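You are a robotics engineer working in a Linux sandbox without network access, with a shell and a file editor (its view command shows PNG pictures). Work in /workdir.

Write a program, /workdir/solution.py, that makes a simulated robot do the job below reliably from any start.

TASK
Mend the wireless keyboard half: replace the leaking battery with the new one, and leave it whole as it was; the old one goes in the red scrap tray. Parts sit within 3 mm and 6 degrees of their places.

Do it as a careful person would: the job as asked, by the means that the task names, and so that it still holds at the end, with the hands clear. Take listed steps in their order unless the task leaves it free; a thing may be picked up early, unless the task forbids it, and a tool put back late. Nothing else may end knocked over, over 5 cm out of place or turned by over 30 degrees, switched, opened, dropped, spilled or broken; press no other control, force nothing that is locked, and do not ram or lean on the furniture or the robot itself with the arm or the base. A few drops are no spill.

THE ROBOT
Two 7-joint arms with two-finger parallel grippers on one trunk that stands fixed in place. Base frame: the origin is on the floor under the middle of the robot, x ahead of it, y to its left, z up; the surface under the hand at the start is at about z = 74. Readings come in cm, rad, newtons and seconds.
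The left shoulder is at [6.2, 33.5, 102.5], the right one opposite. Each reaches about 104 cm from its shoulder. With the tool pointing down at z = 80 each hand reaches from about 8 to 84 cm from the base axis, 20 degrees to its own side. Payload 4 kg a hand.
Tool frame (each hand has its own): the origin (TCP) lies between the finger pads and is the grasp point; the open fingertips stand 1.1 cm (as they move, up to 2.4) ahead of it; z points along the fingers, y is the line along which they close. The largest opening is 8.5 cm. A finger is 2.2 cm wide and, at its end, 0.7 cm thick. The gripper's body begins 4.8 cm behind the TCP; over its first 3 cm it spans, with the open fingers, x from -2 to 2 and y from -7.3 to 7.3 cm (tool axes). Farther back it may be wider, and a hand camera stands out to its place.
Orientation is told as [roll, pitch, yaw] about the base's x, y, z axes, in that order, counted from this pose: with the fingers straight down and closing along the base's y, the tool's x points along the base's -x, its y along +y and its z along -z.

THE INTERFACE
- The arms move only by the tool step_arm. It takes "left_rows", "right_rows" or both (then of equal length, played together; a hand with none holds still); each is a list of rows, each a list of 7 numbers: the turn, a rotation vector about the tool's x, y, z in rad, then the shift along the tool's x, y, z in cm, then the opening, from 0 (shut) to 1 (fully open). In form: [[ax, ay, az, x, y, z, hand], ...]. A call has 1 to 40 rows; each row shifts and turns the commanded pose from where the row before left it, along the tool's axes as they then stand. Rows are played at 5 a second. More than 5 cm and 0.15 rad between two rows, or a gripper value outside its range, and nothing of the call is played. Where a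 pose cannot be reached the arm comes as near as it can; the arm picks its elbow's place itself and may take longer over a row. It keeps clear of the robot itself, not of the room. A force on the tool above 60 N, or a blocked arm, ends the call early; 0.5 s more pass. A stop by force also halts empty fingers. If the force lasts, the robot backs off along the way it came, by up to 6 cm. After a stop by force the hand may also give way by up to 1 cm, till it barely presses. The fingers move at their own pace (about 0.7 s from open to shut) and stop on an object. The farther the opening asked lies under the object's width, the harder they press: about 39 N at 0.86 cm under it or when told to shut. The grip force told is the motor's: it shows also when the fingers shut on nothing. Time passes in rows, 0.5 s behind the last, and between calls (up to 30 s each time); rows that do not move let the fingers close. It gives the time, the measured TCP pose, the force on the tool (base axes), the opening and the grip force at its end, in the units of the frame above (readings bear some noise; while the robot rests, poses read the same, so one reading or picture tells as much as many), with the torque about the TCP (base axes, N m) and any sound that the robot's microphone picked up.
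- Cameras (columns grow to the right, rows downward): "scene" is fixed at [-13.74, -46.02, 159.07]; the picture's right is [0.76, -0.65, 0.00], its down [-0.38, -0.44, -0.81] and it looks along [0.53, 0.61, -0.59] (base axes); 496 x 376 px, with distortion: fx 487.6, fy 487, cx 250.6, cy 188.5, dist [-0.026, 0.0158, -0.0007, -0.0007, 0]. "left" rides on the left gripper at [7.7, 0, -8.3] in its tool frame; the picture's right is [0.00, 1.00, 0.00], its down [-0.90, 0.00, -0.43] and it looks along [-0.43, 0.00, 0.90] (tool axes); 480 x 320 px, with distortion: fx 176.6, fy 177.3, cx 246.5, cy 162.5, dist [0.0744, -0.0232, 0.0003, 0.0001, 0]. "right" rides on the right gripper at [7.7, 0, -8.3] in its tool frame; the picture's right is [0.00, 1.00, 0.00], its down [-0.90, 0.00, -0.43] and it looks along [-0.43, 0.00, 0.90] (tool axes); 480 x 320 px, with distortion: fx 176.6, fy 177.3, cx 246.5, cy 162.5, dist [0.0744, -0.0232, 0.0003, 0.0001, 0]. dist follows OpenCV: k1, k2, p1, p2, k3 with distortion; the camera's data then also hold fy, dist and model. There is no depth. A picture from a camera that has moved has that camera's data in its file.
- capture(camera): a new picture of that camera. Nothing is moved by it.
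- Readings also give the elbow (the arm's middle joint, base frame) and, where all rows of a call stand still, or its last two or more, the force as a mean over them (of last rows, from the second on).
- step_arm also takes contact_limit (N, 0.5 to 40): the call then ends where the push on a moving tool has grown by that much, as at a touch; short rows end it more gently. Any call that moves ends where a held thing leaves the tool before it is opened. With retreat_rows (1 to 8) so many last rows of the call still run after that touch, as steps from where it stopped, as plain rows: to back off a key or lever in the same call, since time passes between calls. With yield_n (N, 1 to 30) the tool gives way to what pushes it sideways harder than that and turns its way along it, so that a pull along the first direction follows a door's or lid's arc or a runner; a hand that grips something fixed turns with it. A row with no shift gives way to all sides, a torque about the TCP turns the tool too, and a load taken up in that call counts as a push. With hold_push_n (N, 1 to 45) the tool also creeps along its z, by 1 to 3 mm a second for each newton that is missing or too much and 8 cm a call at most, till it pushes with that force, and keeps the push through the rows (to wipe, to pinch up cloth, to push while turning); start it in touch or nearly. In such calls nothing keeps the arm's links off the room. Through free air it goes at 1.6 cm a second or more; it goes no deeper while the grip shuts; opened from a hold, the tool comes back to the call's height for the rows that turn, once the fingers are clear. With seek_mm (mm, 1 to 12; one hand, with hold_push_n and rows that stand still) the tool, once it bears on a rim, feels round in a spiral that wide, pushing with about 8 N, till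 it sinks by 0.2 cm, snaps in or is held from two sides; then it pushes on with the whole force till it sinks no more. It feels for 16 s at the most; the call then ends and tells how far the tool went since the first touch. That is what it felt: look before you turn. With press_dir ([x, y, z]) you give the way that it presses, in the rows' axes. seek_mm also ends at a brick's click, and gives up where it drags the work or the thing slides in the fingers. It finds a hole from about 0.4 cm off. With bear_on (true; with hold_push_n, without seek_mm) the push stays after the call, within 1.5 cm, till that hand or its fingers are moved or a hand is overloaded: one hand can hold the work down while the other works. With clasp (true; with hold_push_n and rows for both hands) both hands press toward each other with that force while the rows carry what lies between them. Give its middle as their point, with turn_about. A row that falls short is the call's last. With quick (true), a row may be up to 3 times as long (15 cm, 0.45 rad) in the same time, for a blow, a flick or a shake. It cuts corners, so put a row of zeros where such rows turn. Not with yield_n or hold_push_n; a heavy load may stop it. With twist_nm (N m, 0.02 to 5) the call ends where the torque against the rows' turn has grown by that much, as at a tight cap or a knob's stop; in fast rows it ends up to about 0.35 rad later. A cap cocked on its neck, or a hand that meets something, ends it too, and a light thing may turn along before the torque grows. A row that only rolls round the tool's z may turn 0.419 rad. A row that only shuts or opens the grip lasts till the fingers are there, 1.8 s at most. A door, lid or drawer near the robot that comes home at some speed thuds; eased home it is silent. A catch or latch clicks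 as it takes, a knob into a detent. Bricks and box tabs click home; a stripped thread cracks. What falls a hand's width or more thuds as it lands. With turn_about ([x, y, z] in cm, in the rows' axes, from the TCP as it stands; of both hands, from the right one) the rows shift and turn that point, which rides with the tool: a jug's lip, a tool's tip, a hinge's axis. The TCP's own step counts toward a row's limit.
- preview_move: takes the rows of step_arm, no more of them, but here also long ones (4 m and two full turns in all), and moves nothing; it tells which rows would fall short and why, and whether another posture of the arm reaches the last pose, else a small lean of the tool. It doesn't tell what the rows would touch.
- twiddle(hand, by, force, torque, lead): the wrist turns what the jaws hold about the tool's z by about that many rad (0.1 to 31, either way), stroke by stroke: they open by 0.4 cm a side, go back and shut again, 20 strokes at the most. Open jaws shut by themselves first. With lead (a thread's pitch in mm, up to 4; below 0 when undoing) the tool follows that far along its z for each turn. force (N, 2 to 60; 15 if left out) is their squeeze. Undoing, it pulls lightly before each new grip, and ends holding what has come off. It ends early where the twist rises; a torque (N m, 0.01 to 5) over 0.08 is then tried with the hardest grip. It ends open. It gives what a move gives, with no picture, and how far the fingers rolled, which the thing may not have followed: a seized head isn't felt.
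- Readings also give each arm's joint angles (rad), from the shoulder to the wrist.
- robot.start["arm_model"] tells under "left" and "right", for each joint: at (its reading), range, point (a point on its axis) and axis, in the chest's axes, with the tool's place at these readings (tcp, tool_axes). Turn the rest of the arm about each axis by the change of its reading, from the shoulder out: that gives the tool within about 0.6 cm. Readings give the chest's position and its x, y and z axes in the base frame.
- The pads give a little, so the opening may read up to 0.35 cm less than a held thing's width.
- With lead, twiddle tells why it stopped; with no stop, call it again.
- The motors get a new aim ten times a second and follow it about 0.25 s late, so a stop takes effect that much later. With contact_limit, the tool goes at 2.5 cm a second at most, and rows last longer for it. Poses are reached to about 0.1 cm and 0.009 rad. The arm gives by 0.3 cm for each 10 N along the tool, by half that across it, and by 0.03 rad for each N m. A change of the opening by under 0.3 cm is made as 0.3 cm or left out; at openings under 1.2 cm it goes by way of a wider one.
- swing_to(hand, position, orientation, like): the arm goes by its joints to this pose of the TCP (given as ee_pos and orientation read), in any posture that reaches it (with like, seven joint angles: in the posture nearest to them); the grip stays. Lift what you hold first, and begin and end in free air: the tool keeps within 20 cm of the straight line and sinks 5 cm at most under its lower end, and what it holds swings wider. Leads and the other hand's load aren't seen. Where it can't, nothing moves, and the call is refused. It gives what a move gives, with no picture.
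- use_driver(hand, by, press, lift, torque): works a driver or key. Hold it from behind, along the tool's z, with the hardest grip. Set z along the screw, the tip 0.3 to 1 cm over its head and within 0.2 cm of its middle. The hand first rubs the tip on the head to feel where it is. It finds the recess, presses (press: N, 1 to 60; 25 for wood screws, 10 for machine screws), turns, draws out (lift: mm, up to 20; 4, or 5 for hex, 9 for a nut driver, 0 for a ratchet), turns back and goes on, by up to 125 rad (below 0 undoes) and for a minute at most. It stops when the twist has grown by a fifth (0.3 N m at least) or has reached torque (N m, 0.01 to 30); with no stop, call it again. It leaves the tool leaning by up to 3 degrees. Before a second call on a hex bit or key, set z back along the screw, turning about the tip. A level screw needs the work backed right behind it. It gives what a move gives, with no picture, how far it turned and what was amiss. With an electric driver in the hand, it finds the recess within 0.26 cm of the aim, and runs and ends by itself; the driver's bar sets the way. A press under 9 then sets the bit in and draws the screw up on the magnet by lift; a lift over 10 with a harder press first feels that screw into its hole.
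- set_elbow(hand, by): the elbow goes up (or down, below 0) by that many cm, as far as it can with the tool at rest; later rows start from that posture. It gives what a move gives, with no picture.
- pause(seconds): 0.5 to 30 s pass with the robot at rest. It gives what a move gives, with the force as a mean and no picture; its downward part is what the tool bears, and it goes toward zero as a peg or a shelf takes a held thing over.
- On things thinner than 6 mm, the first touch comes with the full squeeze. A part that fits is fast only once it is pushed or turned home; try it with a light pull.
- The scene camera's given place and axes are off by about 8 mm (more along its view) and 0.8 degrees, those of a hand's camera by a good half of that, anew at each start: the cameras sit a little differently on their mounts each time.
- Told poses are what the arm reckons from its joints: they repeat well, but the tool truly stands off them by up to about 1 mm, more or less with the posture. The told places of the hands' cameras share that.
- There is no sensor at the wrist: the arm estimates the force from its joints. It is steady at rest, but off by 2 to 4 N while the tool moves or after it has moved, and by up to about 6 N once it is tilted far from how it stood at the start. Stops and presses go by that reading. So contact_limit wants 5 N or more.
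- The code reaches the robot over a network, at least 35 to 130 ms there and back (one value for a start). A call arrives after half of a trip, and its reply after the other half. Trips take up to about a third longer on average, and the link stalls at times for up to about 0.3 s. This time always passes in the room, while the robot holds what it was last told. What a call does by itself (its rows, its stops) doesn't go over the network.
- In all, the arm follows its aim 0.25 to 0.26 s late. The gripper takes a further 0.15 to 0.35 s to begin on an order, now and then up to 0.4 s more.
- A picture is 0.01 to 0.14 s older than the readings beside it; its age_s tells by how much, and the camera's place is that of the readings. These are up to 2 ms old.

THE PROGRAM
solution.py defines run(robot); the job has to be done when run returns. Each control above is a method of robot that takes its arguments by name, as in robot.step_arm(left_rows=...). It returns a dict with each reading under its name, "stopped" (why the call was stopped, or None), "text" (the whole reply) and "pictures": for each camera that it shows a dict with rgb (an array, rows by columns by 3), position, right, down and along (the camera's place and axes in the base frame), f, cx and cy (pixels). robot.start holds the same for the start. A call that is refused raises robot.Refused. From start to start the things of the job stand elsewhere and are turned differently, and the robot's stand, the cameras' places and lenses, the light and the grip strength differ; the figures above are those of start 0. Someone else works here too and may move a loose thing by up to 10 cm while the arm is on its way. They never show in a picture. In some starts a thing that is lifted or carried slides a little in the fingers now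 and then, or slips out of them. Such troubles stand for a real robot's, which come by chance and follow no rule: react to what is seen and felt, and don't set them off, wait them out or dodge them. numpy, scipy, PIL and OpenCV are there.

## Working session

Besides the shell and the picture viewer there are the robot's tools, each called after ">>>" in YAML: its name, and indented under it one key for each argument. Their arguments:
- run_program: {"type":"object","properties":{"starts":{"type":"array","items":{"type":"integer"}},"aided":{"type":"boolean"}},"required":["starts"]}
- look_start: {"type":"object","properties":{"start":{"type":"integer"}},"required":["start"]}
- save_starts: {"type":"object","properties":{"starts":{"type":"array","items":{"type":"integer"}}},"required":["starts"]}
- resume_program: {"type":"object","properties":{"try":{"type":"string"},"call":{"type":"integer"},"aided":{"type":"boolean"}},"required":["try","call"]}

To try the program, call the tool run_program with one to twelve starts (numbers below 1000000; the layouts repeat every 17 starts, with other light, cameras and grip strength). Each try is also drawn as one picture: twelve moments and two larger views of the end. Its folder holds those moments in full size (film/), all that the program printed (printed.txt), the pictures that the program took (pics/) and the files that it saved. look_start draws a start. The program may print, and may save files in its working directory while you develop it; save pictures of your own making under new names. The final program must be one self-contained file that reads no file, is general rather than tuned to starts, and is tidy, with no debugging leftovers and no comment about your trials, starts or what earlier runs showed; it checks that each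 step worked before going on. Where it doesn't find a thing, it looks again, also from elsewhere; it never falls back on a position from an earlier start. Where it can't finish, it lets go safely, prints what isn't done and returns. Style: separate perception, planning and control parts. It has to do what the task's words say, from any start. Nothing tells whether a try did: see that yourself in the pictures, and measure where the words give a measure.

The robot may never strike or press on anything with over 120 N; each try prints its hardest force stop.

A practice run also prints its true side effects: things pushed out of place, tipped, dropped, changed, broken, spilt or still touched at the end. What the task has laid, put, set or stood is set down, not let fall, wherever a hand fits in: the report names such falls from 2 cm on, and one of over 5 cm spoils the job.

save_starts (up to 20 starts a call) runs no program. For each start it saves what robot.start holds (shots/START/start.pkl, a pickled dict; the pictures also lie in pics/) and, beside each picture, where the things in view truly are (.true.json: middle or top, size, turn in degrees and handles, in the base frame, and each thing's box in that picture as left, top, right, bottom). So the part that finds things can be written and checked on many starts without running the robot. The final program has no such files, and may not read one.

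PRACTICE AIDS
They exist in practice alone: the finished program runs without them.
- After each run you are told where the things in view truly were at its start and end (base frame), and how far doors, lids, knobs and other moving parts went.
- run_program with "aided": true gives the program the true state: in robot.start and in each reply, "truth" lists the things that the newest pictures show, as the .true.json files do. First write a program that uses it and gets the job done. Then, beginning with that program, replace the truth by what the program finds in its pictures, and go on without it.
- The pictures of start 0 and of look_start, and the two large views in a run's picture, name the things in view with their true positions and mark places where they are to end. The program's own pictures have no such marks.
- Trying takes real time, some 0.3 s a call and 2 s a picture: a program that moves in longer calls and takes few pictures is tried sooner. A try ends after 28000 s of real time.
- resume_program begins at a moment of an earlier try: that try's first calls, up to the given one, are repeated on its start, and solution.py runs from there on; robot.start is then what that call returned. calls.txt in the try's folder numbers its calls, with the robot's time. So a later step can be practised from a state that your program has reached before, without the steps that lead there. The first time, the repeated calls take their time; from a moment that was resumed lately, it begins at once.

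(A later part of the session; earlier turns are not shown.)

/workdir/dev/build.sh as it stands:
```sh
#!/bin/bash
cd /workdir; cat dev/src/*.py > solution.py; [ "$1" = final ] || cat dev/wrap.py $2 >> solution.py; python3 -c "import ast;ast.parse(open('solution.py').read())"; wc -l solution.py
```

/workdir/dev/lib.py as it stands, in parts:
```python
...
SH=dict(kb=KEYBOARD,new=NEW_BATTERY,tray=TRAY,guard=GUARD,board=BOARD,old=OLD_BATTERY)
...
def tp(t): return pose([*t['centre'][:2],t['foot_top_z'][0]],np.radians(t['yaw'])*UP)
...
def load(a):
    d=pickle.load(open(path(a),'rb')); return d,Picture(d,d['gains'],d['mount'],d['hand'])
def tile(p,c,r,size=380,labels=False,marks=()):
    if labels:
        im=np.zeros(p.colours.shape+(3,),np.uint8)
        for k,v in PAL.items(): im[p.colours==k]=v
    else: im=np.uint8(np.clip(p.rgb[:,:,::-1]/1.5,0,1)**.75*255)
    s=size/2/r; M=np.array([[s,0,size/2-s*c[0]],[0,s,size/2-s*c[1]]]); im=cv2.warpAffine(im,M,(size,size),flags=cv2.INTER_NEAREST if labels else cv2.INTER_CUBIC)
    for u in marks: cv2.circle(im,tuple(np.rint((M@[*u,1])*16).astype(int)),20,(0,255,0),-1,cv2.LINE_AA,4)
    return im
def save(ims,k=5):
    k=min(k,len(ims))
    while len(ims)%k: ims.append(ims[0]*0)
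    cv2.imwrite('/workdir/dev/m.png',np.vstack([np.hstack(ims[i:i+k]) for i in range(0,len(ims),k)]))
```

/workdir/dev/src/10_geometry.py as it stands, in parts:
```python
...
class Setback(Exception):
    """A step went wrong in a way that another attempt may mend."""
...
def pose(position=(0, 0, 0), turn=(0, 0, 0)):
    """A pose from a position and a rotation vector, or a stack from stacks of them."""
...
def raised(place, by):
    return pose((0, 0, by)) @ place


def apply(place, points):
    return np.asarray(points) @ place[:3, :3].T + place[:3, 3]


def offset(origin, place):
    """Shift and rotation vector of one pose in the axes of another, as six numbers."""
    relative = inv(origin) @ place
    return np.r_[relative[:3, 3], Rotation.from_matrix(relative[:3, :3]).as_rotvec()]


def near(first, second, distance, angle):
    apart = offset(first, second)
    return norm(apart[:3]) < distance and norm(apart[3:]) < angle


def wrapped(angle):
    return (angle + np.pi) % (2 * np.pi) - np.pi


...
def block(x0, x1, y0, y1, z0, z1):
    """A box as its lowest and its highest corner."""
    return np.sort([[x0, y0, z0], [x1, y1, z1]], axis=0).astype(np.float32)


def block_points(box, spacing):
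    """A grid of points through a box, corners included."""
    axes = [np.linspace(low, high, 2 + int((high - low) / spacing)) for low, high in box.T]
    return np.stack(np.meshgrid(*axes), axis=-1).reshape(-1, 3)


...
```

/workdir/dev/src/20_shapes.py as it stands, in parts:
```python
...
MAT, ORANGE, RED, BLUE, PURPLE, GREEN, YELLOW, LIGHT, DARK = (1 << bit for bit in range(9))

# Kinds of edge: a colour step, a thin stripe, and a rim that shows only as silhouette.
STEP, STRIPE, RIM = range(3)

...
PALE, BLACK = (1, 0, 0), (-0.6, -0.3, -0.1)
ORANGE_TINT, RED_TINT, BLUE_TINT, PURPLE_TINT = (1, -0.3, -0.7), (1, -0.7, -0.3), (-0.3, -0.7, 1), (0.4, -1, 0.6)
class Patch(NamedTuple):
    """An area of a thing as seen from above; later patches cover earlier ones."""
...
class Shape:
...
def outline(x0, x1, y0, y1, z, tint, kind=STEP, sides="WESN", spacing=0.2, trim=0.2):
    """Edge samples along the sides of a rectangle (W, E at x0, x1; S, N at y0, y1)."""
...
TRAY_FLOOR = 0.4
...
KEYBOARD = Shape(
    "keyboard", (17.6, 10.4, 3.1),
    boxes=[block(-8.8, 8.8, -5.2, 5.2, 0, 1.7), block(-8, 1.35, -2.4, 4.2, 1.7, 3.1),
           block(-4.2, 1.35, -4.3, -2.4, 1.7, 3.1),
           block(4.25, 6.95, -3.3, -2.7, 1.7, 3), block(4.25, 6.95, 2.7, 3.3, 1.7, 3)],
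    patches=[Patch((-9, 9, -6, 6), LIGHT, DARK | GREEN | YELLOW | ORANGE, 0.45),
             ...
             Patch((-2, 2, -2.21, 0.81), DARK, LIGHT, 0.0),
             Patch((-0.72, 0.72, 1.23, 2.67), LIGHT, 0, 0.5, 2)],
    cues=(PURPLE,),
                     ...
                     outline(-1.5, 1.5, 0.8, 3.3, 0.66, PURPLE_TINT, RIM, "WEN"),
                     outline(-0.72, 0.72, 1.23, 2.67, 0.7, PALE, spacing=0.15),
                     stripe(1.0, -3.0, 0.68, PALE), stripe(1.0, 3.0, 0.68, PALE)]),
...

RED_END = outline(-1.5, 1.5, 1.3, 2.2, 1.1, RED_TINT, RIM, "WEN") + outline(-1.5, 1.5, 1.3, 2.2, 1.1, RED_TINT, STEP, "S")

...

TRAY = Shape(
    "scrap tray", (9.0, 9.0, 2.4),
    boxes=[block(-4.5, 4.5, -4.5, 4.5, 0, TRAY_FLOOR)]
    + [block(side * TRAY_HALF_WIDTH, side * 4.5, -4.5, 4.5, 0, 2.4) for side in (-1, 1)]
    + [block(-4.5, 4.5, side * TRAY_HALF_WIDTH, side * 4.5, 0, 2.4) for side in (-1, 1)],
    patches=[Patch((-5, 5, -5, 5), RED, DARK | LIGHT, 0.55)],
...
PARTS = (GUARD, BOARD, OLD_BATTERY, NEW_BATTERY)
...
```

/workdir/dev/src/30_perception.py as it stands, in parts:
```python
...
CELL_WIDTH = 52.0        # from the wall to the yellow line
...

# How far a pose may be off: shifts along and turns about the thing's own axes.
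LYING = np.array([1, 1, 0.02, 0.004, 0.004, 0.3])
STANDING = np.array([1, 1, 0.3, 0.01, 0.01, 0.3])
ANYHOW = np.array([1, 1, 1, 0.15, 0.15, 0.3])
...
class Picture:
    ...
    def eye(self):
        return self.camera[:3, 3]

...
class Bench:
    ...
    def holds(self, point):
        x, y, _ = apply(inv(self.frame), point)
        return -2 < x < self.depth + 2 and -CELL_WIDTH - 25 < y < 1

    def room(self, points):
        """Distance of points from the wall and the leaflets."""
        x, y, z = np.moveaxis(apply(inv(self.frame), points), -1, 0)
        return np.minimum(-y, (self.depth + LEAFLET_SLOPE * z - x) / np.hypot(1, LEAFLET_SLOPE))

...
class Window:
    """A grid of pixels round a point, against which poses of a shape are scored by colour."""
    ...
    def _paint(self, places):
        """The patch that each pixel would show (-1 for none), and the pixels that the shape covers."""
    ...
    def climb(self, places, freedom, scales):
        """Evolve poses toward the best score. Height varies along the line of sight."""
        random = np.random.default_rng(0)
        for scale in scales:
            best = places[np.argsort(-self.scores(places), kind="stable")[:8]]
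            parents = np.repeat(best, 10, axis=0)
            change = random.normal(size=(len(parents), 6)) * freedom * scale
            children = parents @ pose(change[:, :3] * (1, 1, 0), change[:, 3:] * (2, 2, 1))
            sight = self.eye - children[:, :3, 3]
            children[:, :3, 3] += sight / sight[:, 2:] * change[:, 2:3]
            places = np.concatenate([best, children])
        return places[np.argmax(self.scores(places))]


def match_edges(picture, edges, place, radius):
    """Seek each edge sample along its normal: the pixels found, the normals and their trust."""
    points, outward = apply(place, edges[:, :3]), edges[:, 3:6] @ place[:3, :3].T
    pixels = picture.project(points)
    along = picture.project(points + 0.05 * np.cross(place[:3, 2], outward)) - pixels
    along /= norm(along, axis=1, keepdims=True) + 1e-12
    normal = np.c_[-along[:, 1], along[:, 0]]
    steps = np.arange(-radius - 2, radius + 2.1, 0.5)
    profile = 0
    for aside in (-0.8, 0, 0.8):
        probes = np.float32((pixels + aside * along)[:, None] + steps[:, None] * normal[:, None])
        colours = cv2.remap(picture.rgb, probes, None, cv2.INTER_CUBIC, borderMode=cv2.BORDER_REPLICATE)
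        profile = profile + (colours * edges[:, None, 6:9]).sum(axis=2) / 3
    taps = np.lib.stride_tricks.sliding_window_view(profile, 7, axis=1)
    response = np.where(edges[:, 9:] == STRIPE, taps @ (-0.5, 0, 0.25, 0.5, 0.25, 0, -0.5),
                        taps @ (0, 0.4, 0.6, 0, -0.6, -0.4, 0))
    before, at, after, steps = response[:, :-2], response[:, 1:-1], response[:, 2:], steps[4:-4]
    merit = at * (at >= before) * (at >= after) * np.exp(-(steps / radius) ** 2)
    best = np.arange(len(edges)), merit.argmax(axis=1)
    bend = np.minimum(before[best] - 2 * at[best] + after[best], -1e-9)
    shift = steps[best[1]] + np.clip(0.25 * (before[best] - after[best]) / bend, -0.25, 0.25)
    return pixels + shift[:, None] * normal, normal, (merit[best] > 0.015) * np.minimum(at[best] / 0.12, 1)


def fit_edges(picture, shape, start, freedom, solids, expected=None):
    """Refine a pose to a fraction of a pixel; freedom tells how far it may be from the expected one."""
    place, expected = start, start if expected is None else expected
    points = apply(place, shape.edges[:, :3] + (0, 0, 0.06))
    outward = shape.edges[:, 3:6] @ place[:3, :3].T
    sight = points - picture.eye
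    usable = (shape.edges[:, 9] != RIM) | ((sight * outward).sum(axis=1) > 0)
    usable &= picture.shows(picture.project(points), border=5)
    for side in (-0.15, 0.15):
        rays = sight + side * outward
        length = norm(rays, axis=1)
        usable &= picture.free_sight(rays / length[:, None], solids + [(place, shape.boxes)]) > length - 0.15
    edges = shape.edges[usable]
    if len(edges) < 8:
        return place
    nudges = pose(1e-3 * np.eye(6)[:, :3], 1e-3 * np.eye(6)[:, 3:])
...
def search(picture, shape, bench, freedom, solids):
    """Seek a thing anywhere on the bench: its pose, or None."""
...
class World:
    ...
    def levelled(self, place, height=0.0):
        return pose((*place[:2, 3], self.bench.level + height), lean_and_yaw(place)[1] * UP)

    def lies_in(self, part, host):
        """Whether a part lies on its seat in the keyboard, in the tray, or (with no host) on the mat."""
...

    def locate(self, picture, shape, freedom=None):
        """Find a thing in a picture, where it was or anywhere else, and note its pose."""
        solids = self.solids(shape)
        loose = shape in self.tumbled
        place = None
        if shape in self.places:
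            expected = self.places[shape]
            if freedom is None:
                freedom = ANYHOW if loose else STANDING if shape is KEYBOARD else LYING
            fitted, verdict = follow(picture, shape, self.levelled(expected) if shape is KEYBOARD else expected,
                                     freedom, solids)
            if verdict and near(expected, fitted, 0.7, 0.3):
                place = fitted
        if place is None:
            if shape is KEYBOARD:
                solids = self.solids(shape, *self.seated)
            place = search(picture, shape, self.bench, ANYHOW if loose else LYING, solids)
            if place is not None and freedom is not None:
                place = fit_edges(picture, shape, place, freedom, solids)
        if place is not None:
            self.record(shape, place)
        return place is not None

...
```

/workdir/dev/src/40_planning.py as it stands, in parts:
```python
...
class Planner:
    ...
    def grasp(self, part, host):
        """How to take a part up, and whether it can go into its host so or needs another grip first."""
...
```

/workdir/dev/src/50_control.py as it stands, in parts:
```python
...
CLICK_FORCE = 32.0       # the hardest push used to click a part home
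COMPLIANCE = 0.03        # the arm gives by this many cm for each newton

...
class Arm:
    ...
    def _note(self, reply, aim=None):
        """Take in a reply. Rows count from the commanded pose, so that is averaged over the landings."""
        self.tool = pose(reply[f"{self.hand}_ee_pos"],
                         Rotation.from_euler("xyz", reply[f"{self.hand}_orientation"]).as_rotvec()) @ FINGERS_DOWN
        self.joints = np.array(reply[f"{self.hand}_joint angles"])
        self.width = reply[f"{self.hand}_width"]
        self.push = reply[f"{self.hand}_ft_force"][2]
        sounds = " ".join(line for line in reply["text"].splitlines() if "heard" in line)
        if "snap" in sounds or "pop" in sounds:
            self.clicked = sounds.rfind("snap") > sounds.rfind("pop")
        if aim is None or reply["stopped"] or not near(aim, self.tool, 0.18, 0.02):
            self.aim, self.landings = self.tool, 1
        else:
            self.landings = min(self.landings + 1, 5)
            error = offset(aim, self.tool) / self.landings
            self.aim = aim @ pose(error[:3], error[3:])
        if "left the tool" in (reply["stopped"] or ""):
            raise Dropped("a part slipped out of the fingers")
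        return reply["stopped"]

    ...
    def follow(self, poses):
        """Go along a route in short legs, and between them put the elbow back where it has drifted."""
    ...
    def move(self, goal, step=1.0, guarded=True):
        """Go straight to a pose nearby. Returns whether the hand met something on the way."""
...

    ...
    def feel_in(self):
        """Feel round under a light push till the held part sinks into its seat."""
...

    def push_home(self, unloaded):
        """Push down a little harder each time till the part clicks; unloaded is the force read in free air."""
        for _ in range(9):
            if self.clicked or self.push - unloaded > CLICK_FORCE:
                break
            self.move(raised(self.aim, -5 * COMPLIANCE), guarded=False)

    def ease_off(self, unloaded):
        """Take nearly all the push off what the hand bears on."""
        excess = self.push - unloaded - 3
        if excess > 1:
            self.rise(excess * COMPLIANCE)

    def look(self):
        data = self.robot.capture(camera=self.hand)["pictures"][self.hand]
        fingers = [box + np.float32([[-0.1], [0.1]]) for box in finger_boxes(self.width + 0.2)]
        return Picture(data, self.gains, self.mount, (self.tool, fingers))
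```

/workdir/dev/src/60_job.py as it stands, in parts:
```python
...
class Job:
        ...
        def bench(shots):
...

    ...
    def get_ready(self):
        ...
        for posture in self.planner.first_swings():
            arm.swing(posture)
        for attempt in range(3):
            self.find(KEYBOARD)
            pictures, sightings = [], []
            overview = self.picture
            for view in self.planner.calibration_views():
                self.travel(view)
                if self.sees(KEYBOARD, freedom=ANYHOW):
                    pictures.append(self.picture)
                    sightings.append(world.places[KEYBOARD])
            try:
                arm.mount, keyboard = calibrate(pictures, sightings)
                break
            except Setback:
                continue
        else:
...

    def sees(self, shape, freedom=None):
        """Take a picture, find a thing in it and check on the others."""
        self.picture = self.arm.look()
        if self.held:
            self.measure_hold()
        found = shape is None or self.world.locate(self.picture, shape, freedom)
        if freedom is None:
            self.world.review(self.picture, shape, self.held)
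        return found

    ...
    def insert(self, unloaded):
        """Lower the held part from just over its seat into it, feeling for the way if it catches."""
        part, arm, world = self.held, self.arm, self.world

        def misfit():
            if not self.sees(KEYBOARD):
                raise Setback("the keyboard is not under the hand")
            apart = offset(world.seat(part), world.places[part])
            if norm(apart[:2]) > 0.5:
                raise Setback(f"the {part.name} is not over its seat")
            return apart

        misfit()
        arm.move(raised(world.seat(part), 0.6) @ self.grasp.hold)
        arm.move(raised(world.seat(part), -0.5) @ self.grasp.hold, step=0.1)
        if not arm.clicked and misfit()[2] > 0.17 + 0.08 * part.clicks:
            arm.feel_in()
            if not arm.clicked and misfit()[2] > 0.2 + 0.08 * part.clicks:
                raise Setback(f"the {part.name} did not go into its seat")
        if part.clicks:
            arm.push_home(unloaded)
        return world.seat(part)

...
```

View /workdir/dev/m.png

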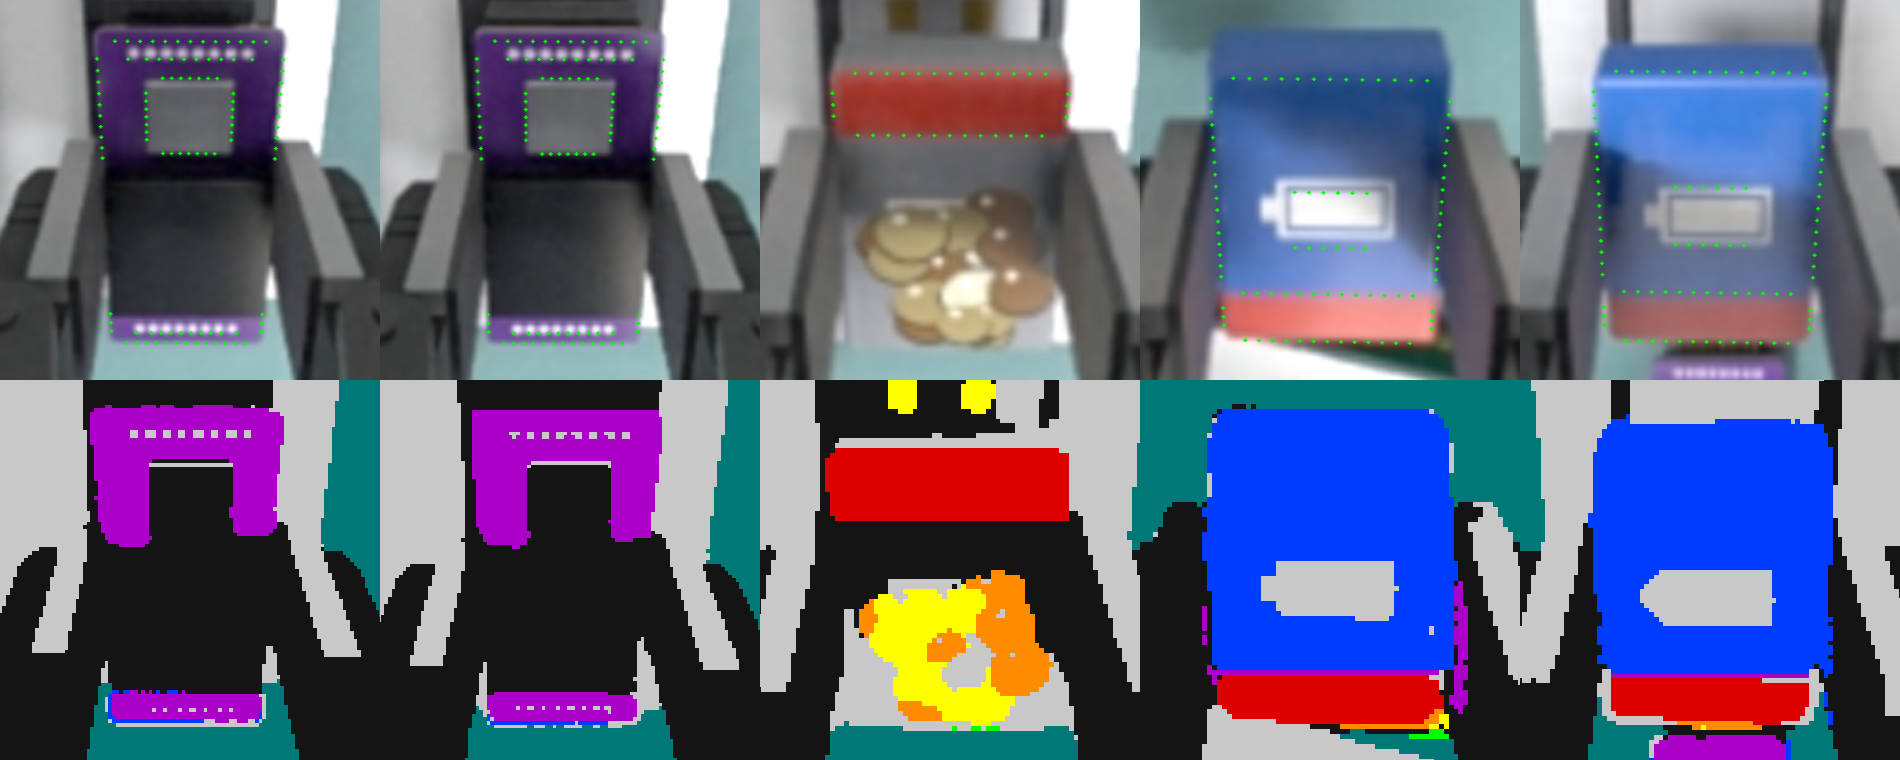

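```bash
cd /workdir; cat > dev/ed.py <<'E'
def sub(f,*pairs):
    import glob
    f=glob.glob(f'/workdir/dev/src/{f}*')[0] if not f.endswith('.py') else f; s=open(f).read()
    for a,b in zip(pairs[::2],pairs[1::2]):
        if isinstance(a,tuple):
            i=s.index(a[0]); j=s.index(a[1],i); s=s[:i]+b+s[j:]
        else:
            assert s.count(a)==1,(s.count(a),a); s=s.replace(a,b)
    open(f,'w').write(s)
E
cd dev; python3 - <<'E'
from ed import sub
sub('20','''# Kinds of edge: a colour step, a thin stripe, and a rim that shows only as silhouette.
STEP, STRIPE, RIM = range(3)''','''# Kinds of edge: a colour step, a blurred one, a thin stripe, and the two that count only
# as silhouette: the top of a side turned away from the camera and the foot of one facing it.
STEP, BLURRED, STRIPE, RIM, FOOT = range(5)''',
'Patch((-0.72, 0.72, 1.23, 2.67), LIGHT, 0, 0.5, 2)','Patch((-0.72, 0.72, 1.23, 2.67), LIGHT | DARK, 0, 0.4, 2)',
'''                     outline(-0.72, 0.72, 1.23''','''                     outline(-1.5, 1.5, -3.3, 3.3, 0.5, PURPLE_TINT, FOOT, "SN"),
                     outline(-0.72, 0.72, 1.23''',
('RED_END = ','TRAY = Shape'),'''RED_BAND = Patch((-1.49, 1.49, 1.3, 2.19), RED, PURPLE | DARK | LIGHT, 0.3, 2)
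RED_BAND_EDGES = outline(-1.5, 1.5, 1.3, 2.2, 1.1, RED_TINT)

NEW_BATTERY = Shape(
    "new battery", (3.0, 4.4, 1.1),
    boxes=[block(-1.5, 1.5, -2.2, 2.2, 0, 1.1)],
    patches=[Patch((-2, 2, -3, 3), BLUE, 0, 0.55), RED_BAND, Patch((-0.9, 1.1, -0.5, 0.5), BLUE | LIGHT | DARK, 0, 0.7)],
    cues=(BLUE,),
    edges=np.vstack([outline(-1.5, 1.5, -2.2, 1.3, 1.1, BLUE_TINT, RIM, "WES"), RED_BAND_EDGES,
                     outline(-1.5, 1.5, -2.2, 2.2, 0, BLUE_TINT, FOOT, spacing=0.4),
                     outline(-0.8, 0.8, -0.42, 0.42, 1.1, PALE, BLURRED, "SN")]),
    seat=1.7, grip=0.38)

OLD_BATTERY = Shape(
    "leaking battery", (3.0, 4.4, 1.1),
    boxes=NEW_BATTERY.boxes,
    patches=[Patch((-2, 2, -3, 3), LIGHT | DARK | ORANGE | YELLOW, 0, 0.4), RED_BAND,
             Patch((-1.3, 1.3, -2.1, 0.3), ORANGE | YELLOW, LIGHT | DARK, 0.2, 2)],
    cues=(YELLOW | ORANGE, RED),
    edges=np.array(RED_BAND_EDGES),
    seat=1.7, grip=0.38)

''')
sub('30','STANDING = np.array([1, 1, 0.3, 0.01, 0.01, 0.3])','STANDING = np.array([1, 1, 0.7, 0.012, 0.012, 0.2])',
'np.arange(-radius - 2, radius + 2.1, 0.5)','np.arange(-radius - 3.5, radius + 3.6, 0.5)',
('    taps = np.lib','    merit ='),'''    windows = np.lib.stride_tricks.sliding_window_view(profile, EDGE_FILTERS.shape[1], axis=1)
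    response = np.einsum("nsk,nk->ns", windows, EDGE_FILTERS[edges[:, 9].astype(int)])
    before, at, after, steps = response[:, :-2], response[:, 1:-1], response[:, 2:], steps[7:-7]
''',
'''# How far a pose may be off''','''# For each kind of edge, its filter across the edge, in half pixels from the inside out.
SHARP = (0, 0, 0, 0, 0.4, 0.6, 0, -0.6, -0.4, 0, 0, 0, 0)
EDGE_FILTERS = np.array([SHARP, np.array([1, 2, 3, 3, 2, 1, 0, -1, -2, -3, -3, -2, -1]) / 12,
                         (0, 0, 0, -0.5, 0, 0.25, 0.5, 0.25, 0, -0.5, 0, 0, 0), SHARP, SHARP])

# How far a pose may be off''',
'''    usable = (shape.edges[:, 9] != RIM) | ((sight * outward).sum(axis=1) > 0)
''','''    usable = shape.edges[:, 9] != np.where((sight * outward).sum(axis=1) > 0, FOOT, RIM)
''',
'def locate(self, picture, shape, freedom=None):','def locate(self, picture, shape):',
('        loose = shape in self.tumbled','        if place is not None:\n            self.record'),'''        freedom = ANYHOW if shape in self.tumbled else STANDING if shape is KEYBOARD else LYING
        place = None
        if shape in self.places:
            expected = self.places[shape]
            if shape not in self.tumbled:
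                expected = self.levelled(expected, TRAY_FLOOR * (shape in PARTS and self.lies_in(shape, TRAY)))
            fitted, verdict = follow(picture, shape, expected, freedom, solids)
            if verdict and near(expected, fitted, 0.7, 0.3):
                place = fitted
        if place is None:
            if shape is KEYBOARD:
                solids = self.solids(shape, *self.seated)
            place = search(picture, shape, self.bench, freedom, solids)
''',
'''            change = random.normal(size=(len(parents), 6)) * freedom * scale
''','''            change = random.normal(size=(len(parents), 6)) * np.where(freedom > 0.025, freedom, 0) * scale
''')
sub('50','COMPLIANCE = 0.03        # the arm gives by this many cm for each newton','COMPLIANCE = np.array([0.015, 0.015, 0.03])   # cm that the arm gives for each newton',
'self.push = reply[f"{self.hand}_ft_force"][2]','self.force = np.array(reply[f"{self.hand}_ft_force"])',
'self.push - unloaded > CLICK_FORCE','(self.force - unloaded)[2] > CLICK_FORCE','-5 * COMPLIANCE)','-5 * COMPLIANCE[2])',
('        excess = self.push','    def look'),'''        load = self.force - unloaded
        if norm(load) > 4:
            self.move(pose(load * (1 - 2 / norm(load)) * COMPLIANCE) @ self.aim, guarded=False)

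''')
sub('60','self.sees(KEYBOARD, freedom=ANYHOW)','self.sees(KEYBOARD)','def sees(self, shape, freedom=None):','def sees(self, shape):',
'''shape, freedom)
        if freedom is None:
    ''','''shape)
''',
('        misfit()\n','        if part.clicks:\n            arm.push_home'),'''        misfit()
        for by_feel in (False, False, True, True):
            arm.move(raised(world.seat(part), 0.65) @ self.grasp.hold)
            arm.move(raised(world.seat(part), -0.5) @ self.grasp.hold, step=0.1)
            if by_feel:
                arm.feel_in()
                arm.ease_off(unloaded)
            if arm.clicked or misfit()[2] < 0.17 + 0.13 * part.clicks:
                break
        else:
            raise Setback(f"the {part.name} did not go into its seat")
''')
E
./build.sh
```

```text
1468 solution.py
```

>>> run_program:
  starts: [0,1,2,5,10,11,16,41]
  aided: true

```text
start 0: the program ran to its end; ended at 57 s after 32 calls; force stops 0; side effects: wh guard is still touched; picture: runs/013_start0/film.png
truly, at the start (base frame, cm): wireless keyboard half middle [54.0, 21.4, 75.5], turned -78.0 degrees; new battery middle [57.4, 43.4, 74.5], turned -102.0 degrees; controller guard middle [55.1, 15.9, 77.1], turned -78.0 degrees; red scrap tray top [55.0, 5.0, 74.4], turned -90.0 degrees; macro pad board middle [46.8, -17.0, 76.4], turned -89.0 degrees; board rest middle [51.5, -17.0, 74.7], turned -90.0 degrees; four-key switch plate middle [56.2, -17.0, 75.7], turned -91.0 degrees; red scrap tray middle [55.0, 5.0, 75.2], turned -90.0 degrees; battery leaflet middle [73.7, 22.5, 87.3], turned -90.0 degrees; macro pad base middle [55.0, -37.5, 75.7], turned -90.0 degrees; macro pad leaflet middle [73.7, -35.5, 87.3], turned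 -90.0 degrees
truly, at the end (base frame, cm): wireless keyboard half middle [54.0, 21.4, 75.5], turned -78.0 degrees; new battery middle [57.4, 43.4, 74.5], turned -102.0 degrees; controller board middle [55.1, 15.9, 77.3], turned -78.0 degrees; controller guard middle [44.1, 13.6, 76.0], turned -78.0 degrees; leaking battery middle [55.1, 15.9, 76.2], turned -78.0 degrees; red scrap tray top [55.0, 5.0, 74.4], turned -90.0 degrees; red scrap tray middle [55.0, 5.0, 75.2], turned -90.0 degrees; macro pad base middle [55.0, -37.5, 75.7], turned -90.0 degrees; macro pad leaflet middle [73.7, -35.5, 87.3], turned -90.0 degrees; battery leaflet middle [73.7, 22.5, 87.3], turned -90.0 degrees; macro pad board middle [46.8, -17.0, 76.4], turned -89.0 degrees; board rest middle [51.5, -17.0, 74.7], turned -90.0 degrees; four-key switch plate middle [56.2, -17.0, 75.7], turned -91.0 degrees
CRASH

start 1: the program ran to its end; ended at 56 s after 30 calls; force stops 0; side effects: wh guard is still touched; picture: runs/013_start1/film.png
truly, at the start (base frame, cm): wireless keyboard half middle [49.8, 24.7, 75.5], turned -42.0 degrees; new battery middle [43.6, 43.0, 74.5], turned -31.0 degrees; controller guard middle [54.0, 21.0, 77.1], turned -42.0 degrees; red scrap tray top [55.0, 5.0, 74.4], turned -90.0 degrees; macro pad board middle [46.8, -17.0, 76.4], turned -89.0 degrees; red scrap tray middle [55.0, 5.0, 75.2], turned -90.0 degrees; board rest middle [51.5, -17.0, 74.7], turned -90.0 degrees; four-key switch plate middle [56.2, -17.0, 75.7], turned -91.0 degrees; battery leaflet middle [73.0, 21.0, 87.3], turned -91.0 degrees
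truly, at the end (base frame, cm): wireless keyboard half middle [49.8, 24.7, 75.5], turned -42.0 degrees; new battery middle [43.6, 43.0, 74.5], turned -31.0 degrees; controller board middle [54.0, 21.0, 77.3], turned -42.0 degrees; controller guard middle [45.2, 13.8, 76.1], turned -42.0 degrees; leaking battery middle [54.0, 21.0, 76.2], turned -42.0 degrees; red scrap tray top [55.0, 5.0, 74.4], turned -90.0 degrees; red scrap tray middle [55.0, 5.0, 75.2], turned -90.0 degrees; battery leaflet middle [73.0, 21.0, 87.3], turned -91.0 degrees; macro pad board middle [46.8, -17.0, 76.4], turned -89.0 degrees; board rest middle [51.5, -17.0, 74.7], turned -90.0 degrees; macro pad base middle [55.0, -37.5, 75.7], turned -90.0 degrees; macro pad leaflet middle [73.7, -35.5, 87.3], turned -90.0 degrees; four-key switch plate middle [56.2, -17.0, 75.7], turned -91.0 degrees
CRASH

start 2: the program ran to its end; ended at 59 s after 33 calls; force stops 0; side effects: wh guard is still touched; picture: runs/013_start2/film.png
truly, at the start (base frame, cm): wireless keyboard half middle [52.7, 21.1, 75.5], turned -97.0 degrees; new battery middle [55.0, 40.9, 74.5], turned 10.0 degrees; controller guard middle [52.0, 15.5, 77.1], turned -97.0 degrees; red scrap tray top [60.0, 5.0, 74.4], turned -90.0 degrees; macro pad board middle [51.8, -17.0, 76.4], turned -89.0 degrees; board rest middle [56.5, -17.0, 74.7], turned -90.0 degrees; red scrap tray middle [60.0, 5.0, 75.2], turned -90.0 degrees; four-key switch plate middle [61.2, -17.0, 75.7], turned -91.0 degrees
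truly, at the end (base frame, cm): wireless keyboard half middle [52.7, 21.1, 75.5], turned -97.0 degrees; new battery middle [55.0, 40.9, 74.5], turned 10.0 degrees; controller board middle [52.0, 15.5, 77.3], turned -97.0 degrees; controller guard middle [49.4, 6.7, 76.0], turned -97.0 degrees; leaking battery middle [52.0, 15.5, 76.2], turned -97.0 degrees; red scrap tray top [60.0, 5.0, 74.4], turned -90.0 degrees; red scrap tray middle [60.0, 5.0, 75.2], turned -90.0 degrees; macro pad board middle [51.8, -17.0, 76.4], turned -89.0 degrees; board rest middle [56.5, -17.0, 74.7], turned -90.0 degrees; four-key switch plate middle [61.2, -17.0, 75.7], turned -91.0 degrees; macro pad base middle [60.0, -37.5, 75.7], turned -90.0 degrees; battery leaflet middle [78.4, 26.0, 87.3], turned -89.0 degrees; macro pad leaflet middle [78.7, -35.5, 87.3], turned -90.0 degrees
CRASH

start 5: the program ran to its end; ended at 53 s after 29 calls; force stops 0; side effects: wh guard is still touched; picture: runs/013_start5/film.png
truly, at the start (base frame, cm): wireless keyboard half middle [73.5, -9.3, 75.5], turned -143.0 degrees; new battery middle [88.2, -10.7, 74.5], turned 175.0 degrees; controller guard middle [69.0, -12.7, 77.1], turned -143.0 degrees; red scrap tray top [74.7, -26.9, 74.4], turned 40.0 degrees; macro pad board middle [49.4, -38.0, 76.4], turned -134.0 degrees; board rest middle [52.7, -41.4, 74.7], turned -135.0 degrees; four-key switch plate middle [56.0, -44.7, 75.7], turned -136.0 degrees; macro pad base middle [40.7, -58.3, 75.7], turned -135.0 degrees; macro pad leaflet middle [55.3, -70.1, 87.3], turned -135.0 degrees; red scrap tray middle [74.7, -26.9, 75.2], turned 40.0 degrees
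truly, at the end (base frame, cm): wireless keyboard half middle [73.5, -9.3, 75.5], turned -143.0 degrees; new battery middle [88.2, -10.7, 74.5], turned 175.0 degrees; controller board middle [69.0, -12.7, 77.3], turned -143.0 degrees; controller guard middle [62.2, -20.4, 76.0], turned -143.0 degrees; leaking battery middle [69.0, -12.7, 76.2], turned -143.0 degrees; red scrap tray top [74.7, -26.9, 74.4], turned 40.0 degrees; red scrap tray middle [74.7, -26.9, 75.2], turned 40.0 degrees; macro pad board middle [49.4, -38.0, 76.4], turned -134.0 degrees; board rest middle [52.7, -41.4, 74.7], turned -135.0 degrees; four-key switch plate middle [56.0, -44.7, 75.7], turned -136.0 degrees; battery leaflet middle [95.9, -28.7, 87.3], turned -135.0 degrees
CRASH

start 10: the program ran to its end; ended at 119 s after 62 calls; force stops 0; side effects: none; picture: runs/013_start10/film.png
truly, at the start (base frame, cm): wireless keyboard half middle [48.9, 29.0, 75.5], turned -83.0 degrees; new battery middle [61.4, 24.3, 74.5], turned 145.0 degrees; controller guard middle [49.5, 23.5, 77.1], turned -83.0 degrees; red scrap tray top [60.0, 10.0, 74.4], turned -90.0 degrees; macro pad board middle [51.8, -12.0, 76.4], turned -89.0 degrees; board rest middle [56.5, -12.0, 74.7], turned -90.0 degrees; four-key switch plate middle [61.2, -12.0, 75.7], turned -91.0 degrees; red scrap tray middle [60.0, 10.0, 75.2], turned -90.0 degrees
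truly, at the end (base frame, cm): wireless keyboard half middle [48.9, 29.0, 75.5], turned -83.0 degrees; new battery middle [61.4, 24.3, 74.5], turned 145.0 degrees; controller guard middle [49.5, 23.5, 77.1], turned -83.0 degrees; red scrap tray top [60.0, 10.0, 74.4], turned -90.0 degrees; red scrap tray middle [60.0, 10.0, 75.2], turned -90.0 degrees; battery leaflet middle [77.0, 22.9, 87.3], turned -93.0 degrees; macro pad base middle [60.0, -32.5, 75.7], turned -90.0 degrees; macro pad leaflet middle [78.7, -30.5, 87.3], turned -90.0 degrees; four-key switch plate middle [61.2, -12.0, 75.7], turned -91.0 degrees; board rest middle [56.5, -12.0, 74.7], turned -90.0 degrees; macro pad board middle [51.8, -12.0, 76.4], turned -89.0 degrees
Stopped: the hand camera could not be calibrated. Not done: take the guard off; take the controller board off; put the leaking battery in the scrap tray; put the new battery in; click the controller board back on; click the guard back on.

start 11: the program ran to its end; ended at 60 s after 35 calls; force stops 0; side effects: wh guard is still touched; picture: runs/013_start11/film.png
truly, at the start (base frame, cm): wireless keyboard half middle [54.1, 21.6, 75.5], turned -100.0 degrees; new battery middle [49.5, 36.1, 74.5], turned 46.0 degrees; controller guard middle [53.1, 16.1, 77.1], turned -100.0 degrees; red scrap tray top [55.0, 5.0, 74.4], turned -90.0 degrees; macro pad board middle [46.8, -17.0, 76.4], turned -89.0 degrees; board rest middle [51.5, -17.0, 74.7], turned -90.0 degrees; red scrap tray middle [55.0, 5.0, 75.2], turned -90.0 degrees; four-key switch plate middle [56.2, -17.0, 75.7], turned -91.0 degrees; battery leaflet middle [72.2, 21.9, 87.3], turned -90.0 degrees
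truly, at the end (base frame, cm): wireless keyboard half middle [54.1, 21.6, 75.5], turned -100.0 degrees; new battery middle [49.5, 36.1, 74.5], turned 46.0 degrees; controller board middle [53.1, 16.1, 77.3], turned -100.0 degrees; controller guard middle [44.3, 8.6, 76.1], turned -100.0 degrees; leaking battery middle [53.1, 16.1, 76.2], turned -100.0 degrees; red scrap tray top [55.0, 5.0, 74.4], turned -90.0 degrees; red scrap tray middle [55.0, 5.0, 75.2], turned -90.0 degrees; macro pad board middle [46.8, -17.0, 76.4], turned -89.0 degrees; board rest middle [51.5, -17.0, 74.7], turned -90.0 degrees; four-key switch plate middle [56.2, -17.0, 75.7], turned -91.0 degrees; macro pad base middle [55.0, -37.5, 75.7], turned -90.0 degrees; battery leaflet middle [72.2, 21.9, 87.3], turned -90.0 degrees; macro pad leaflet middle [73.7, -35.5, 87.3], turned -90.0 degrees
CRASH

start 16: the program ran to its end; ended at 59 s after 34 calls; force stops 0; side effects: wh guard is still touched; picture: runs/013_start16/film.png
truly, at the start (base frame, cm): wireless keyboard half middle [50.9, 22.1, 75.5], turned -118.0 degrees; new battery middle [53.8, 37.2, 74.5], turned -44.0 degrees; controller guard middle [48.3, 17.2, 77.1], turned -118.0 degrees; red scrap tray top [55.0, 5.0, 74.4], turned -90.0 degrees; macro pad board middle [46.8, -17.0, 76.4], turned -89.0 degrees; board rest middle [51.5, -17.0, 74.7], turned -90.0 degrees; red scrap tray middle [55.0, 5.0, 75.2], turned -90.0 degrees; four-key switch plate middle [56.2, -17.0, 75.7], turned -91.0 degrees; battery leaflet middle [71.8, 17.6, 87.3], turned -89.0 degrees
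truly, at the end (base frame, cm): wireless keyboard half middle [50.9, 22.1, 75.5], turned -118.0 degrees; new battery middle [53.8, 37.2, 74.5], turned -44.0 degrees; controller board middle [48.3, 17.2, 77.3], turned -118.0 degrees; controller guard middle [44.3, 8.6, 76.0], turned -118.0 degrees; leaking battery middle [48.3, 17.2, 76.2], turned -118.0 degrees; red scrap tray top [55.0, 5.0, 74.4], turned -90.0 degrees; red scrap tray middle [55.0, 5.0, 75.2], turned -90.0 degrees; macro pad board middle [46.8, -17.0, 76.4], turned -89.0 degrees; board rest middle [51.5, -17.0, 74.7], turned -90.0 degrees; four-key switch plate middle [56.2, -17.0, 75.7], turned -91.0 degrees; battery leaflet middle [71.8, 17.6, 87.3], turned -89.0 degrees; macro pad base middle [55.0, -37.5, 75.7], turned -90.0 degrees; macro pad leaflet middle [73.7, -35.5, 87.3], turned -90.0 degrees
CRASH

start 41: the program ran to its end; ended at 74 s after 37 calls; force stops 0; side effects: wh guard is still touched; picture: runs/013_start41/film.png
truly, at the start (base frame, cm): wireless keyboard half middle [37.6, 24.4, 75.5], turned -91.0 degrees; new battery middle [48.5, 31.8, 74.5], turned 107.0 degrees; controller guard middle [37.6, 18.8, 77.1], turned -91.0 degrees; red scrap tray top [45.0, 5.0, 74.4], turned -90.0 degrees; red scrap tray middle [45.0, 5.0, 75.2], turned -90.0 degrees; macro pad board middle [36.8, -17.0, 76.4], turned -89.0 degrees; board rest middle [41.5, -17.0, 74.7], turned -90.0 degrees; four-key switch plate middle [46.2, -17.0, 75.7], turned -91.0 degrees; battery leaflet middle [63.7, 22.5, 87.3], turned -90.0 degrees
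truly, at the end (base frame, cm): wireless keyboard half middle [37.6, 24.4, 75.5], turned -91.0 degrees; new battery middle [48.5, 31.8, 74.5], turned 107.0 degrees; controller board middle [37.6, 18.8, 77.3], turned -91.0 degrees; controller guard middle [34.5, 9.9, 76.1], turned -91.0 degrees; leaking battery middle [37.6, 18.8, 76.2], turned -91.0 degrees; red scrap tray top [45.0, 5.0, 74.4], turned -90.0 degrees; red scrap tray middle [45.0, 5.0, 75.2], turned -90.0 degrees; macro pad leaflet middle [63.7, -35.5, 87.3], turned -90.0 degrees; macro pad board middle [36.8, -17.0, 76.4], turned -89.0 degrees; macro pad base middle [45.0, -37.5, 75.7], turned -90.0 degrees; board rest middle [41.5, -17.0, 74.7], turned -90.0 degrees; four-key switch plate middle [46.2, -17.0, 75.7], turned -91.0 degrees; battery leaflet middle [63.7, 22.5, 87.3], turned -90.0 degrees
CRASH
```

```bash
cd /workdir; tail -n 4 runs/013_start0/log.txt; sed -i 's/arm\.push$/arm.force/' dev/src/60_job.py; grep -H "READY\|!!" runs/013*/log.txt | grep -v CRASH| cut -c10-200; grep "see kb" runs/013_start10/log.txt | head -12
```

```text
               ^^^^^^^^
AttributeError: 'Arm' object has no attribute 'push'

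 32    57 END cpu 6
start0/log.txt: 18    37 READY left mount [ 0.37 -0.05  0.22 -0.14  0.07 -0.13] level 73.98 [34.74 48.54] 0.5 29.0 err [-0.08 -0.05 -0.02  0.    0.   -0.53] tilt 0
start1/log.txt: 18    38 READY left mount [-0.03 -0.19  0.25 -0.12 -0.08  0.21] level 74.08 [35.15 48.53] 0.5 28.5 err [0.15 0.1  0.08 0.   0.   0.17] tilt 0
start10/log.txt: 17    42 !! Setback the keyboard was seen too seldom
start10/log.txt: 40    78 !! Setback the views of the keyboard do not agree
start10/log.txt: 61   116 !! Setback the views of the keyboard do not agree
start10/log.txt: 61   116 !! Unfinished the hand camera could not be calibrated
start11/log.txt: 19    37 READY left mount [-0.05  0.16  0.21  0.14 -0.02 -0.18] level 74.0 [35.4 48.6] 0.0 26.8 err [-0.17 -0.1  -0.    0.    0.    0.43] tilt 0
start16/log.txt: 18    37 READY left mount [-0.14  0.2   0.38 -0.46 -0.16 -0.17] level 74.05 [35.4 48.6] 0.0 26.8 err [-0.07  0.08  0.05  0.    0.    0.05] tilt 0
start2/log.txt: 19    37 READY left mount [ 0.03 -0.27  0.49  0.29 -0.08 -0.13] level 73.95 [39.97 48.45] 0.5 28.7 err [ 0.03 -0.16 -0.05  0.    0.    0.22] tilt 0
start41/log.txt: 22    50 READY left mount [-0.21  0.47 -0.61  0.33  0.14 -0.73] level 73.9 [24.63 48.53] 1.5 28.9 err [-0.03  0.13 -0.1   0.    0.    1.61] tilt 0
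start5/log.txt: 17    31 READY right mount [-0.6  -0.01 -0.4  -0.11 -0.42 -0.3 ] level 74.15 [87.6 16.4] -45.0 28.3 err [0.11 0.07 0.15 0.   0.   0.03] tilt 0
  4    19   see kb err [ 19.19  17.45   7.73   0.94  -1.16 -15.86] tilt 0  1.7s
  6    23   see kb err [ 0.16  0.06 -0.67  0.32  0.11 -0.  ] tilt 0  2.9s
  9    29   see kb NOT FOUND  2.5s
 13    37   see kb err [ 0.11 -0.27 -0.5  -0.38  0.05  0.  ] tilt 0  0.1s
 17    42   see kb NOT FOUND  1.4s
 18    42   see kb NOT FOUND  1.3s
 26    56   see kb err [-0.04  0.03 -0.75  0.08  0.21 -0.01] tilt 0  1.3s
 28    59   see kb err [  3.32  18.35   5.5    0.24  -0.26 170.94] tilt 0  2.0s
 31    64   see kb err [-0.   -0.03 -0.7  -0.31  0.14  0.01] tilt 0  1.5s
 36    71   see kb err [ 0.09 -0.26 -0.69 -0.28 -0.23 -0.02] tilt 0  2.6s
 40    78   see kb err [ 11.99  13.41   5.18   0.98  -3.04 133.39] tilt 0  2.7s
 41    78   see kb err [ 11.85  12.7    5.75   0.99  -2.04 138.61] tilt 0  2.1s
```

```bash
cd /workdir; cat > dev/w.py <<'E'
exec(open('/workdir/dev/lib.py').read())
A=[];B=[]
for a in sys.argv[1:]:
    d,p=load(a); A.append(np.ascontiguousarray(d['rgb'][:,:,::-1])); B.append(tile(p,(240,240),240,480,True)[:320])
save(A+B,len(A))
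E
python3 dev/w.py 10:4 10:9 10:17 10:40
```

```text
(no output)
```

View /workdir/dev/m.png

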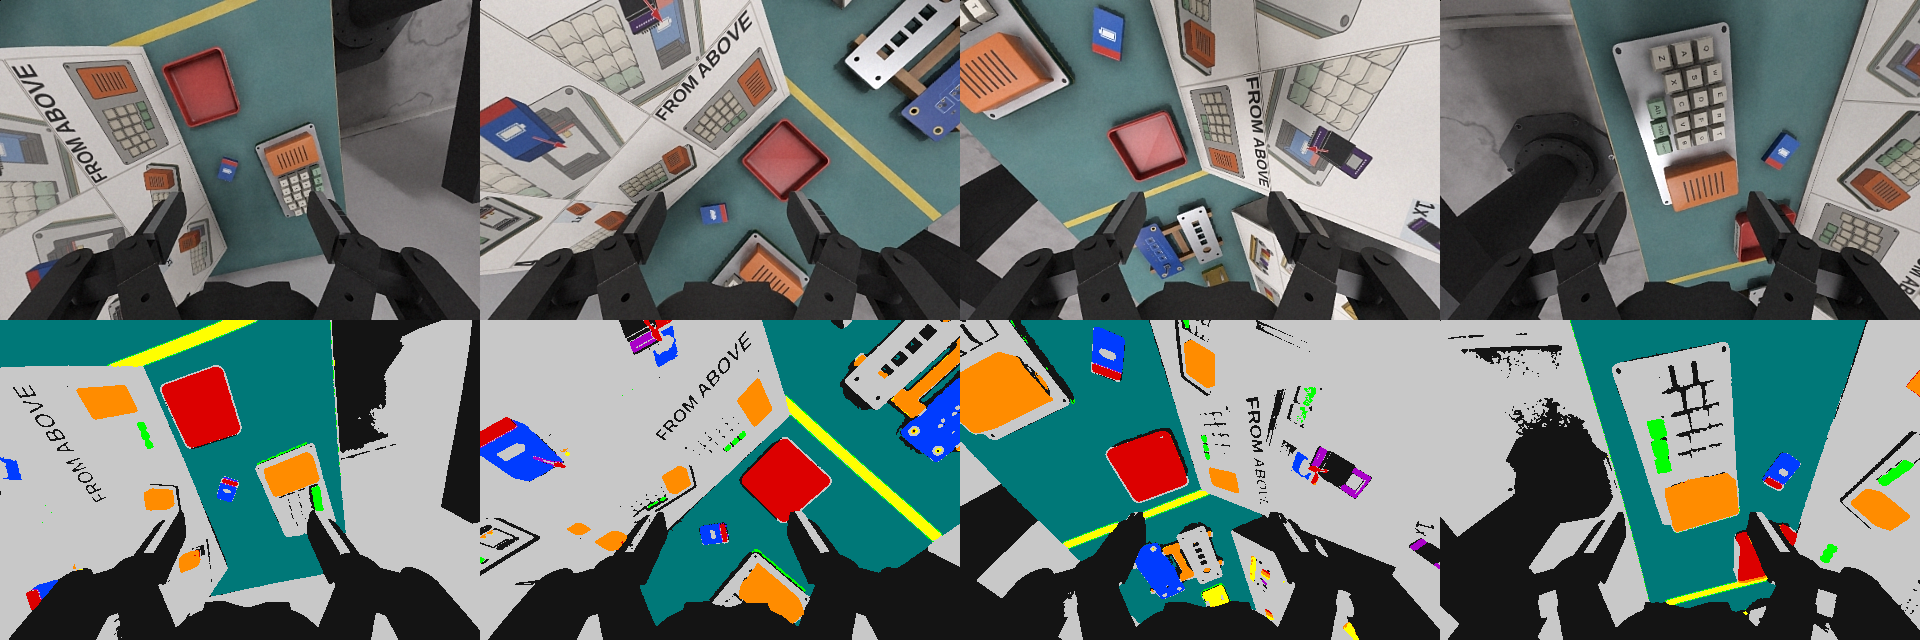

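```bash
cd /workdir/dev; python3 - <<'E'
from ed import sub
sub('30',('    def holds(self','    def room('),'''    def holds(self, points):
        """Whether points lie over the mat and in front of wall and leaflets, give or take a camera's error."""
        x, y, _ = np.moveaxis(apply(inv(self.frame), points), -1, 0)
        return np.all((x > -4) & (y > -CELL_WIDTH - 25) & (self.room(points) > -2))

''',
'''        random = np.random.default_rng(0)
        for scale in scales:''','''        random = np.random.default_rng(0)
        height = places[0, 2, 3]
        for scale in scales:''',
'''            places = np.concatenate([best, children])''','''            plausible = (abs(children[:, 2, 3] - height) < 2.3 * freedom[2] + 0.1) & (children[:, 2, 2] > 0.75)
            places = np.concatenate([best, children[plausible]])''',
'ANYHOW = np.array([1, 1, 1, 0.15, 0.15, 0.3])','ANYHOW = np.array([1, 1, 2, 0.15, 0.15, 0.3])',
'''        if verdict and verdict > best_verdict and bench.holds(place[:3, 3]):''','''        if verdict and verdict > best_verdict and bench.holds(apply(place, block_points(shape.boxes[0], np.inf))):''')
E
cat > t3.py <<'E'
# search test: every thing with truth, in every picture
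exec(open('/workdir/dev/lib.py').read())
from multiprocessing import Pool
import collections
class FB(Bench):
    def __init__(s,d): s.level=d['level']; s.frame=d['frame']; s.depth=d['depth']
def job(f):
    d,p=load(f); out=[]; b=FB(d)
    for n in sys.argv[1].split(','):
        t=d['truth'].get(n)
        if not t or n==d['held'] or t['foot_top_z'][0]>74.1: continue
        sh=SH[n]; sol=[(tp(v),SH[k].boxes) for k,v in d['truth'].items() if k!=n and not(n=='kb' and k in d['seated'])]
        vis=Window(p,sh,tp(t)[:3,3],norm(sh.size[:2])/2,sol); a,c=vis._paint(tp(t)[None]); share=(a>=0).sum()/max(1,c.sum())
        P=search(p,sh,b,STANDING if n=='kb' else LYING,sol)
        if P is None: out.append((n,'miss' if share>.85 else 'hidden',f,None)); continue
        o=offset(tp(t),P); o[5]=wrapped(o[5]*sh.symmetry)/sh.symmetry
        out.append((n,'ok' if norm(o[:2])<(1.7 if np.allclose(d['mount'],np.eye(4)) else .6) and abs(o[5])<.15 else 'WRONG',f,(o,round(share,2))))
    return out
if __name__=='__main__':
    cv2.setNumThreads(1)
    F=[f for a in sys.argv[3:] for f in sorted(glob.glob(f'/workdir/runs/{a}/p*.pkl'))][::int(sys.argv[2])]
    R=sum(Pool(2).map(job,F),[]); print(sorted(collections.Counter(r[:2] for r in R).items()))
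    for r in [r for r in R if r[1] in('miss','WRONG')][:25]: print(r[0],r[1],r[2][14:],r[3])
E
export OMP_NUM_THREADS=1 OPENBLAS_NUM_THREADS=1; time python3 t3.py kb,new,tray 1 '013*'; ./build.sh
```

```text
[(('kb', 'WRONG'), 1), (('kb', 'hidden'), 4), (('kb', 'miss'), 3), (('kb', 'ok'), 71), (('new', 'WRONG'), 4), (('new', 'hidden'), 29), (('new', 'ok'), 46), (('tray', 'hidden'), 30), (('tray', 'ok'), 49)]
new WRONG 013_start0/p014.pkl (array([59.32,  1.48,  0.  ,  0.  ,  0.  , -1.11]), np.float64(0.89))
kb miss 013_start10/p040.pkl None
kb miss 013_start10/p041.pkl None
kb miss 013_start10/p049.pkl None
kb WRONG 013_start11/p031.pkl (array([-2.13, -1.29,  0.22, -0.  ,  0.  ,  0.25]), np.float64(0.69))
new WRONG 013_start16/p024.pkl (array([ 30.35, -41.9 ,   0.05,  -0.  ,  -0.  ,  -0.72]), np.float64(0.28))
new WRONG 013_start16/p030.pkl (array([ 30.07, -42.41,   0.05,  -0.  ,   0.  ,  -1.07]), np.float64(0.21))
new WRONG 013_start2/p032.pkl (array([-12.25, -51.9 ,  -0.05,  -0.  ,  -0.  ,  -1.75]), np.float64(0.0))
1471 solution.py
real	1m54.232s
user	3m24.533s
sys	0m15.862s
```

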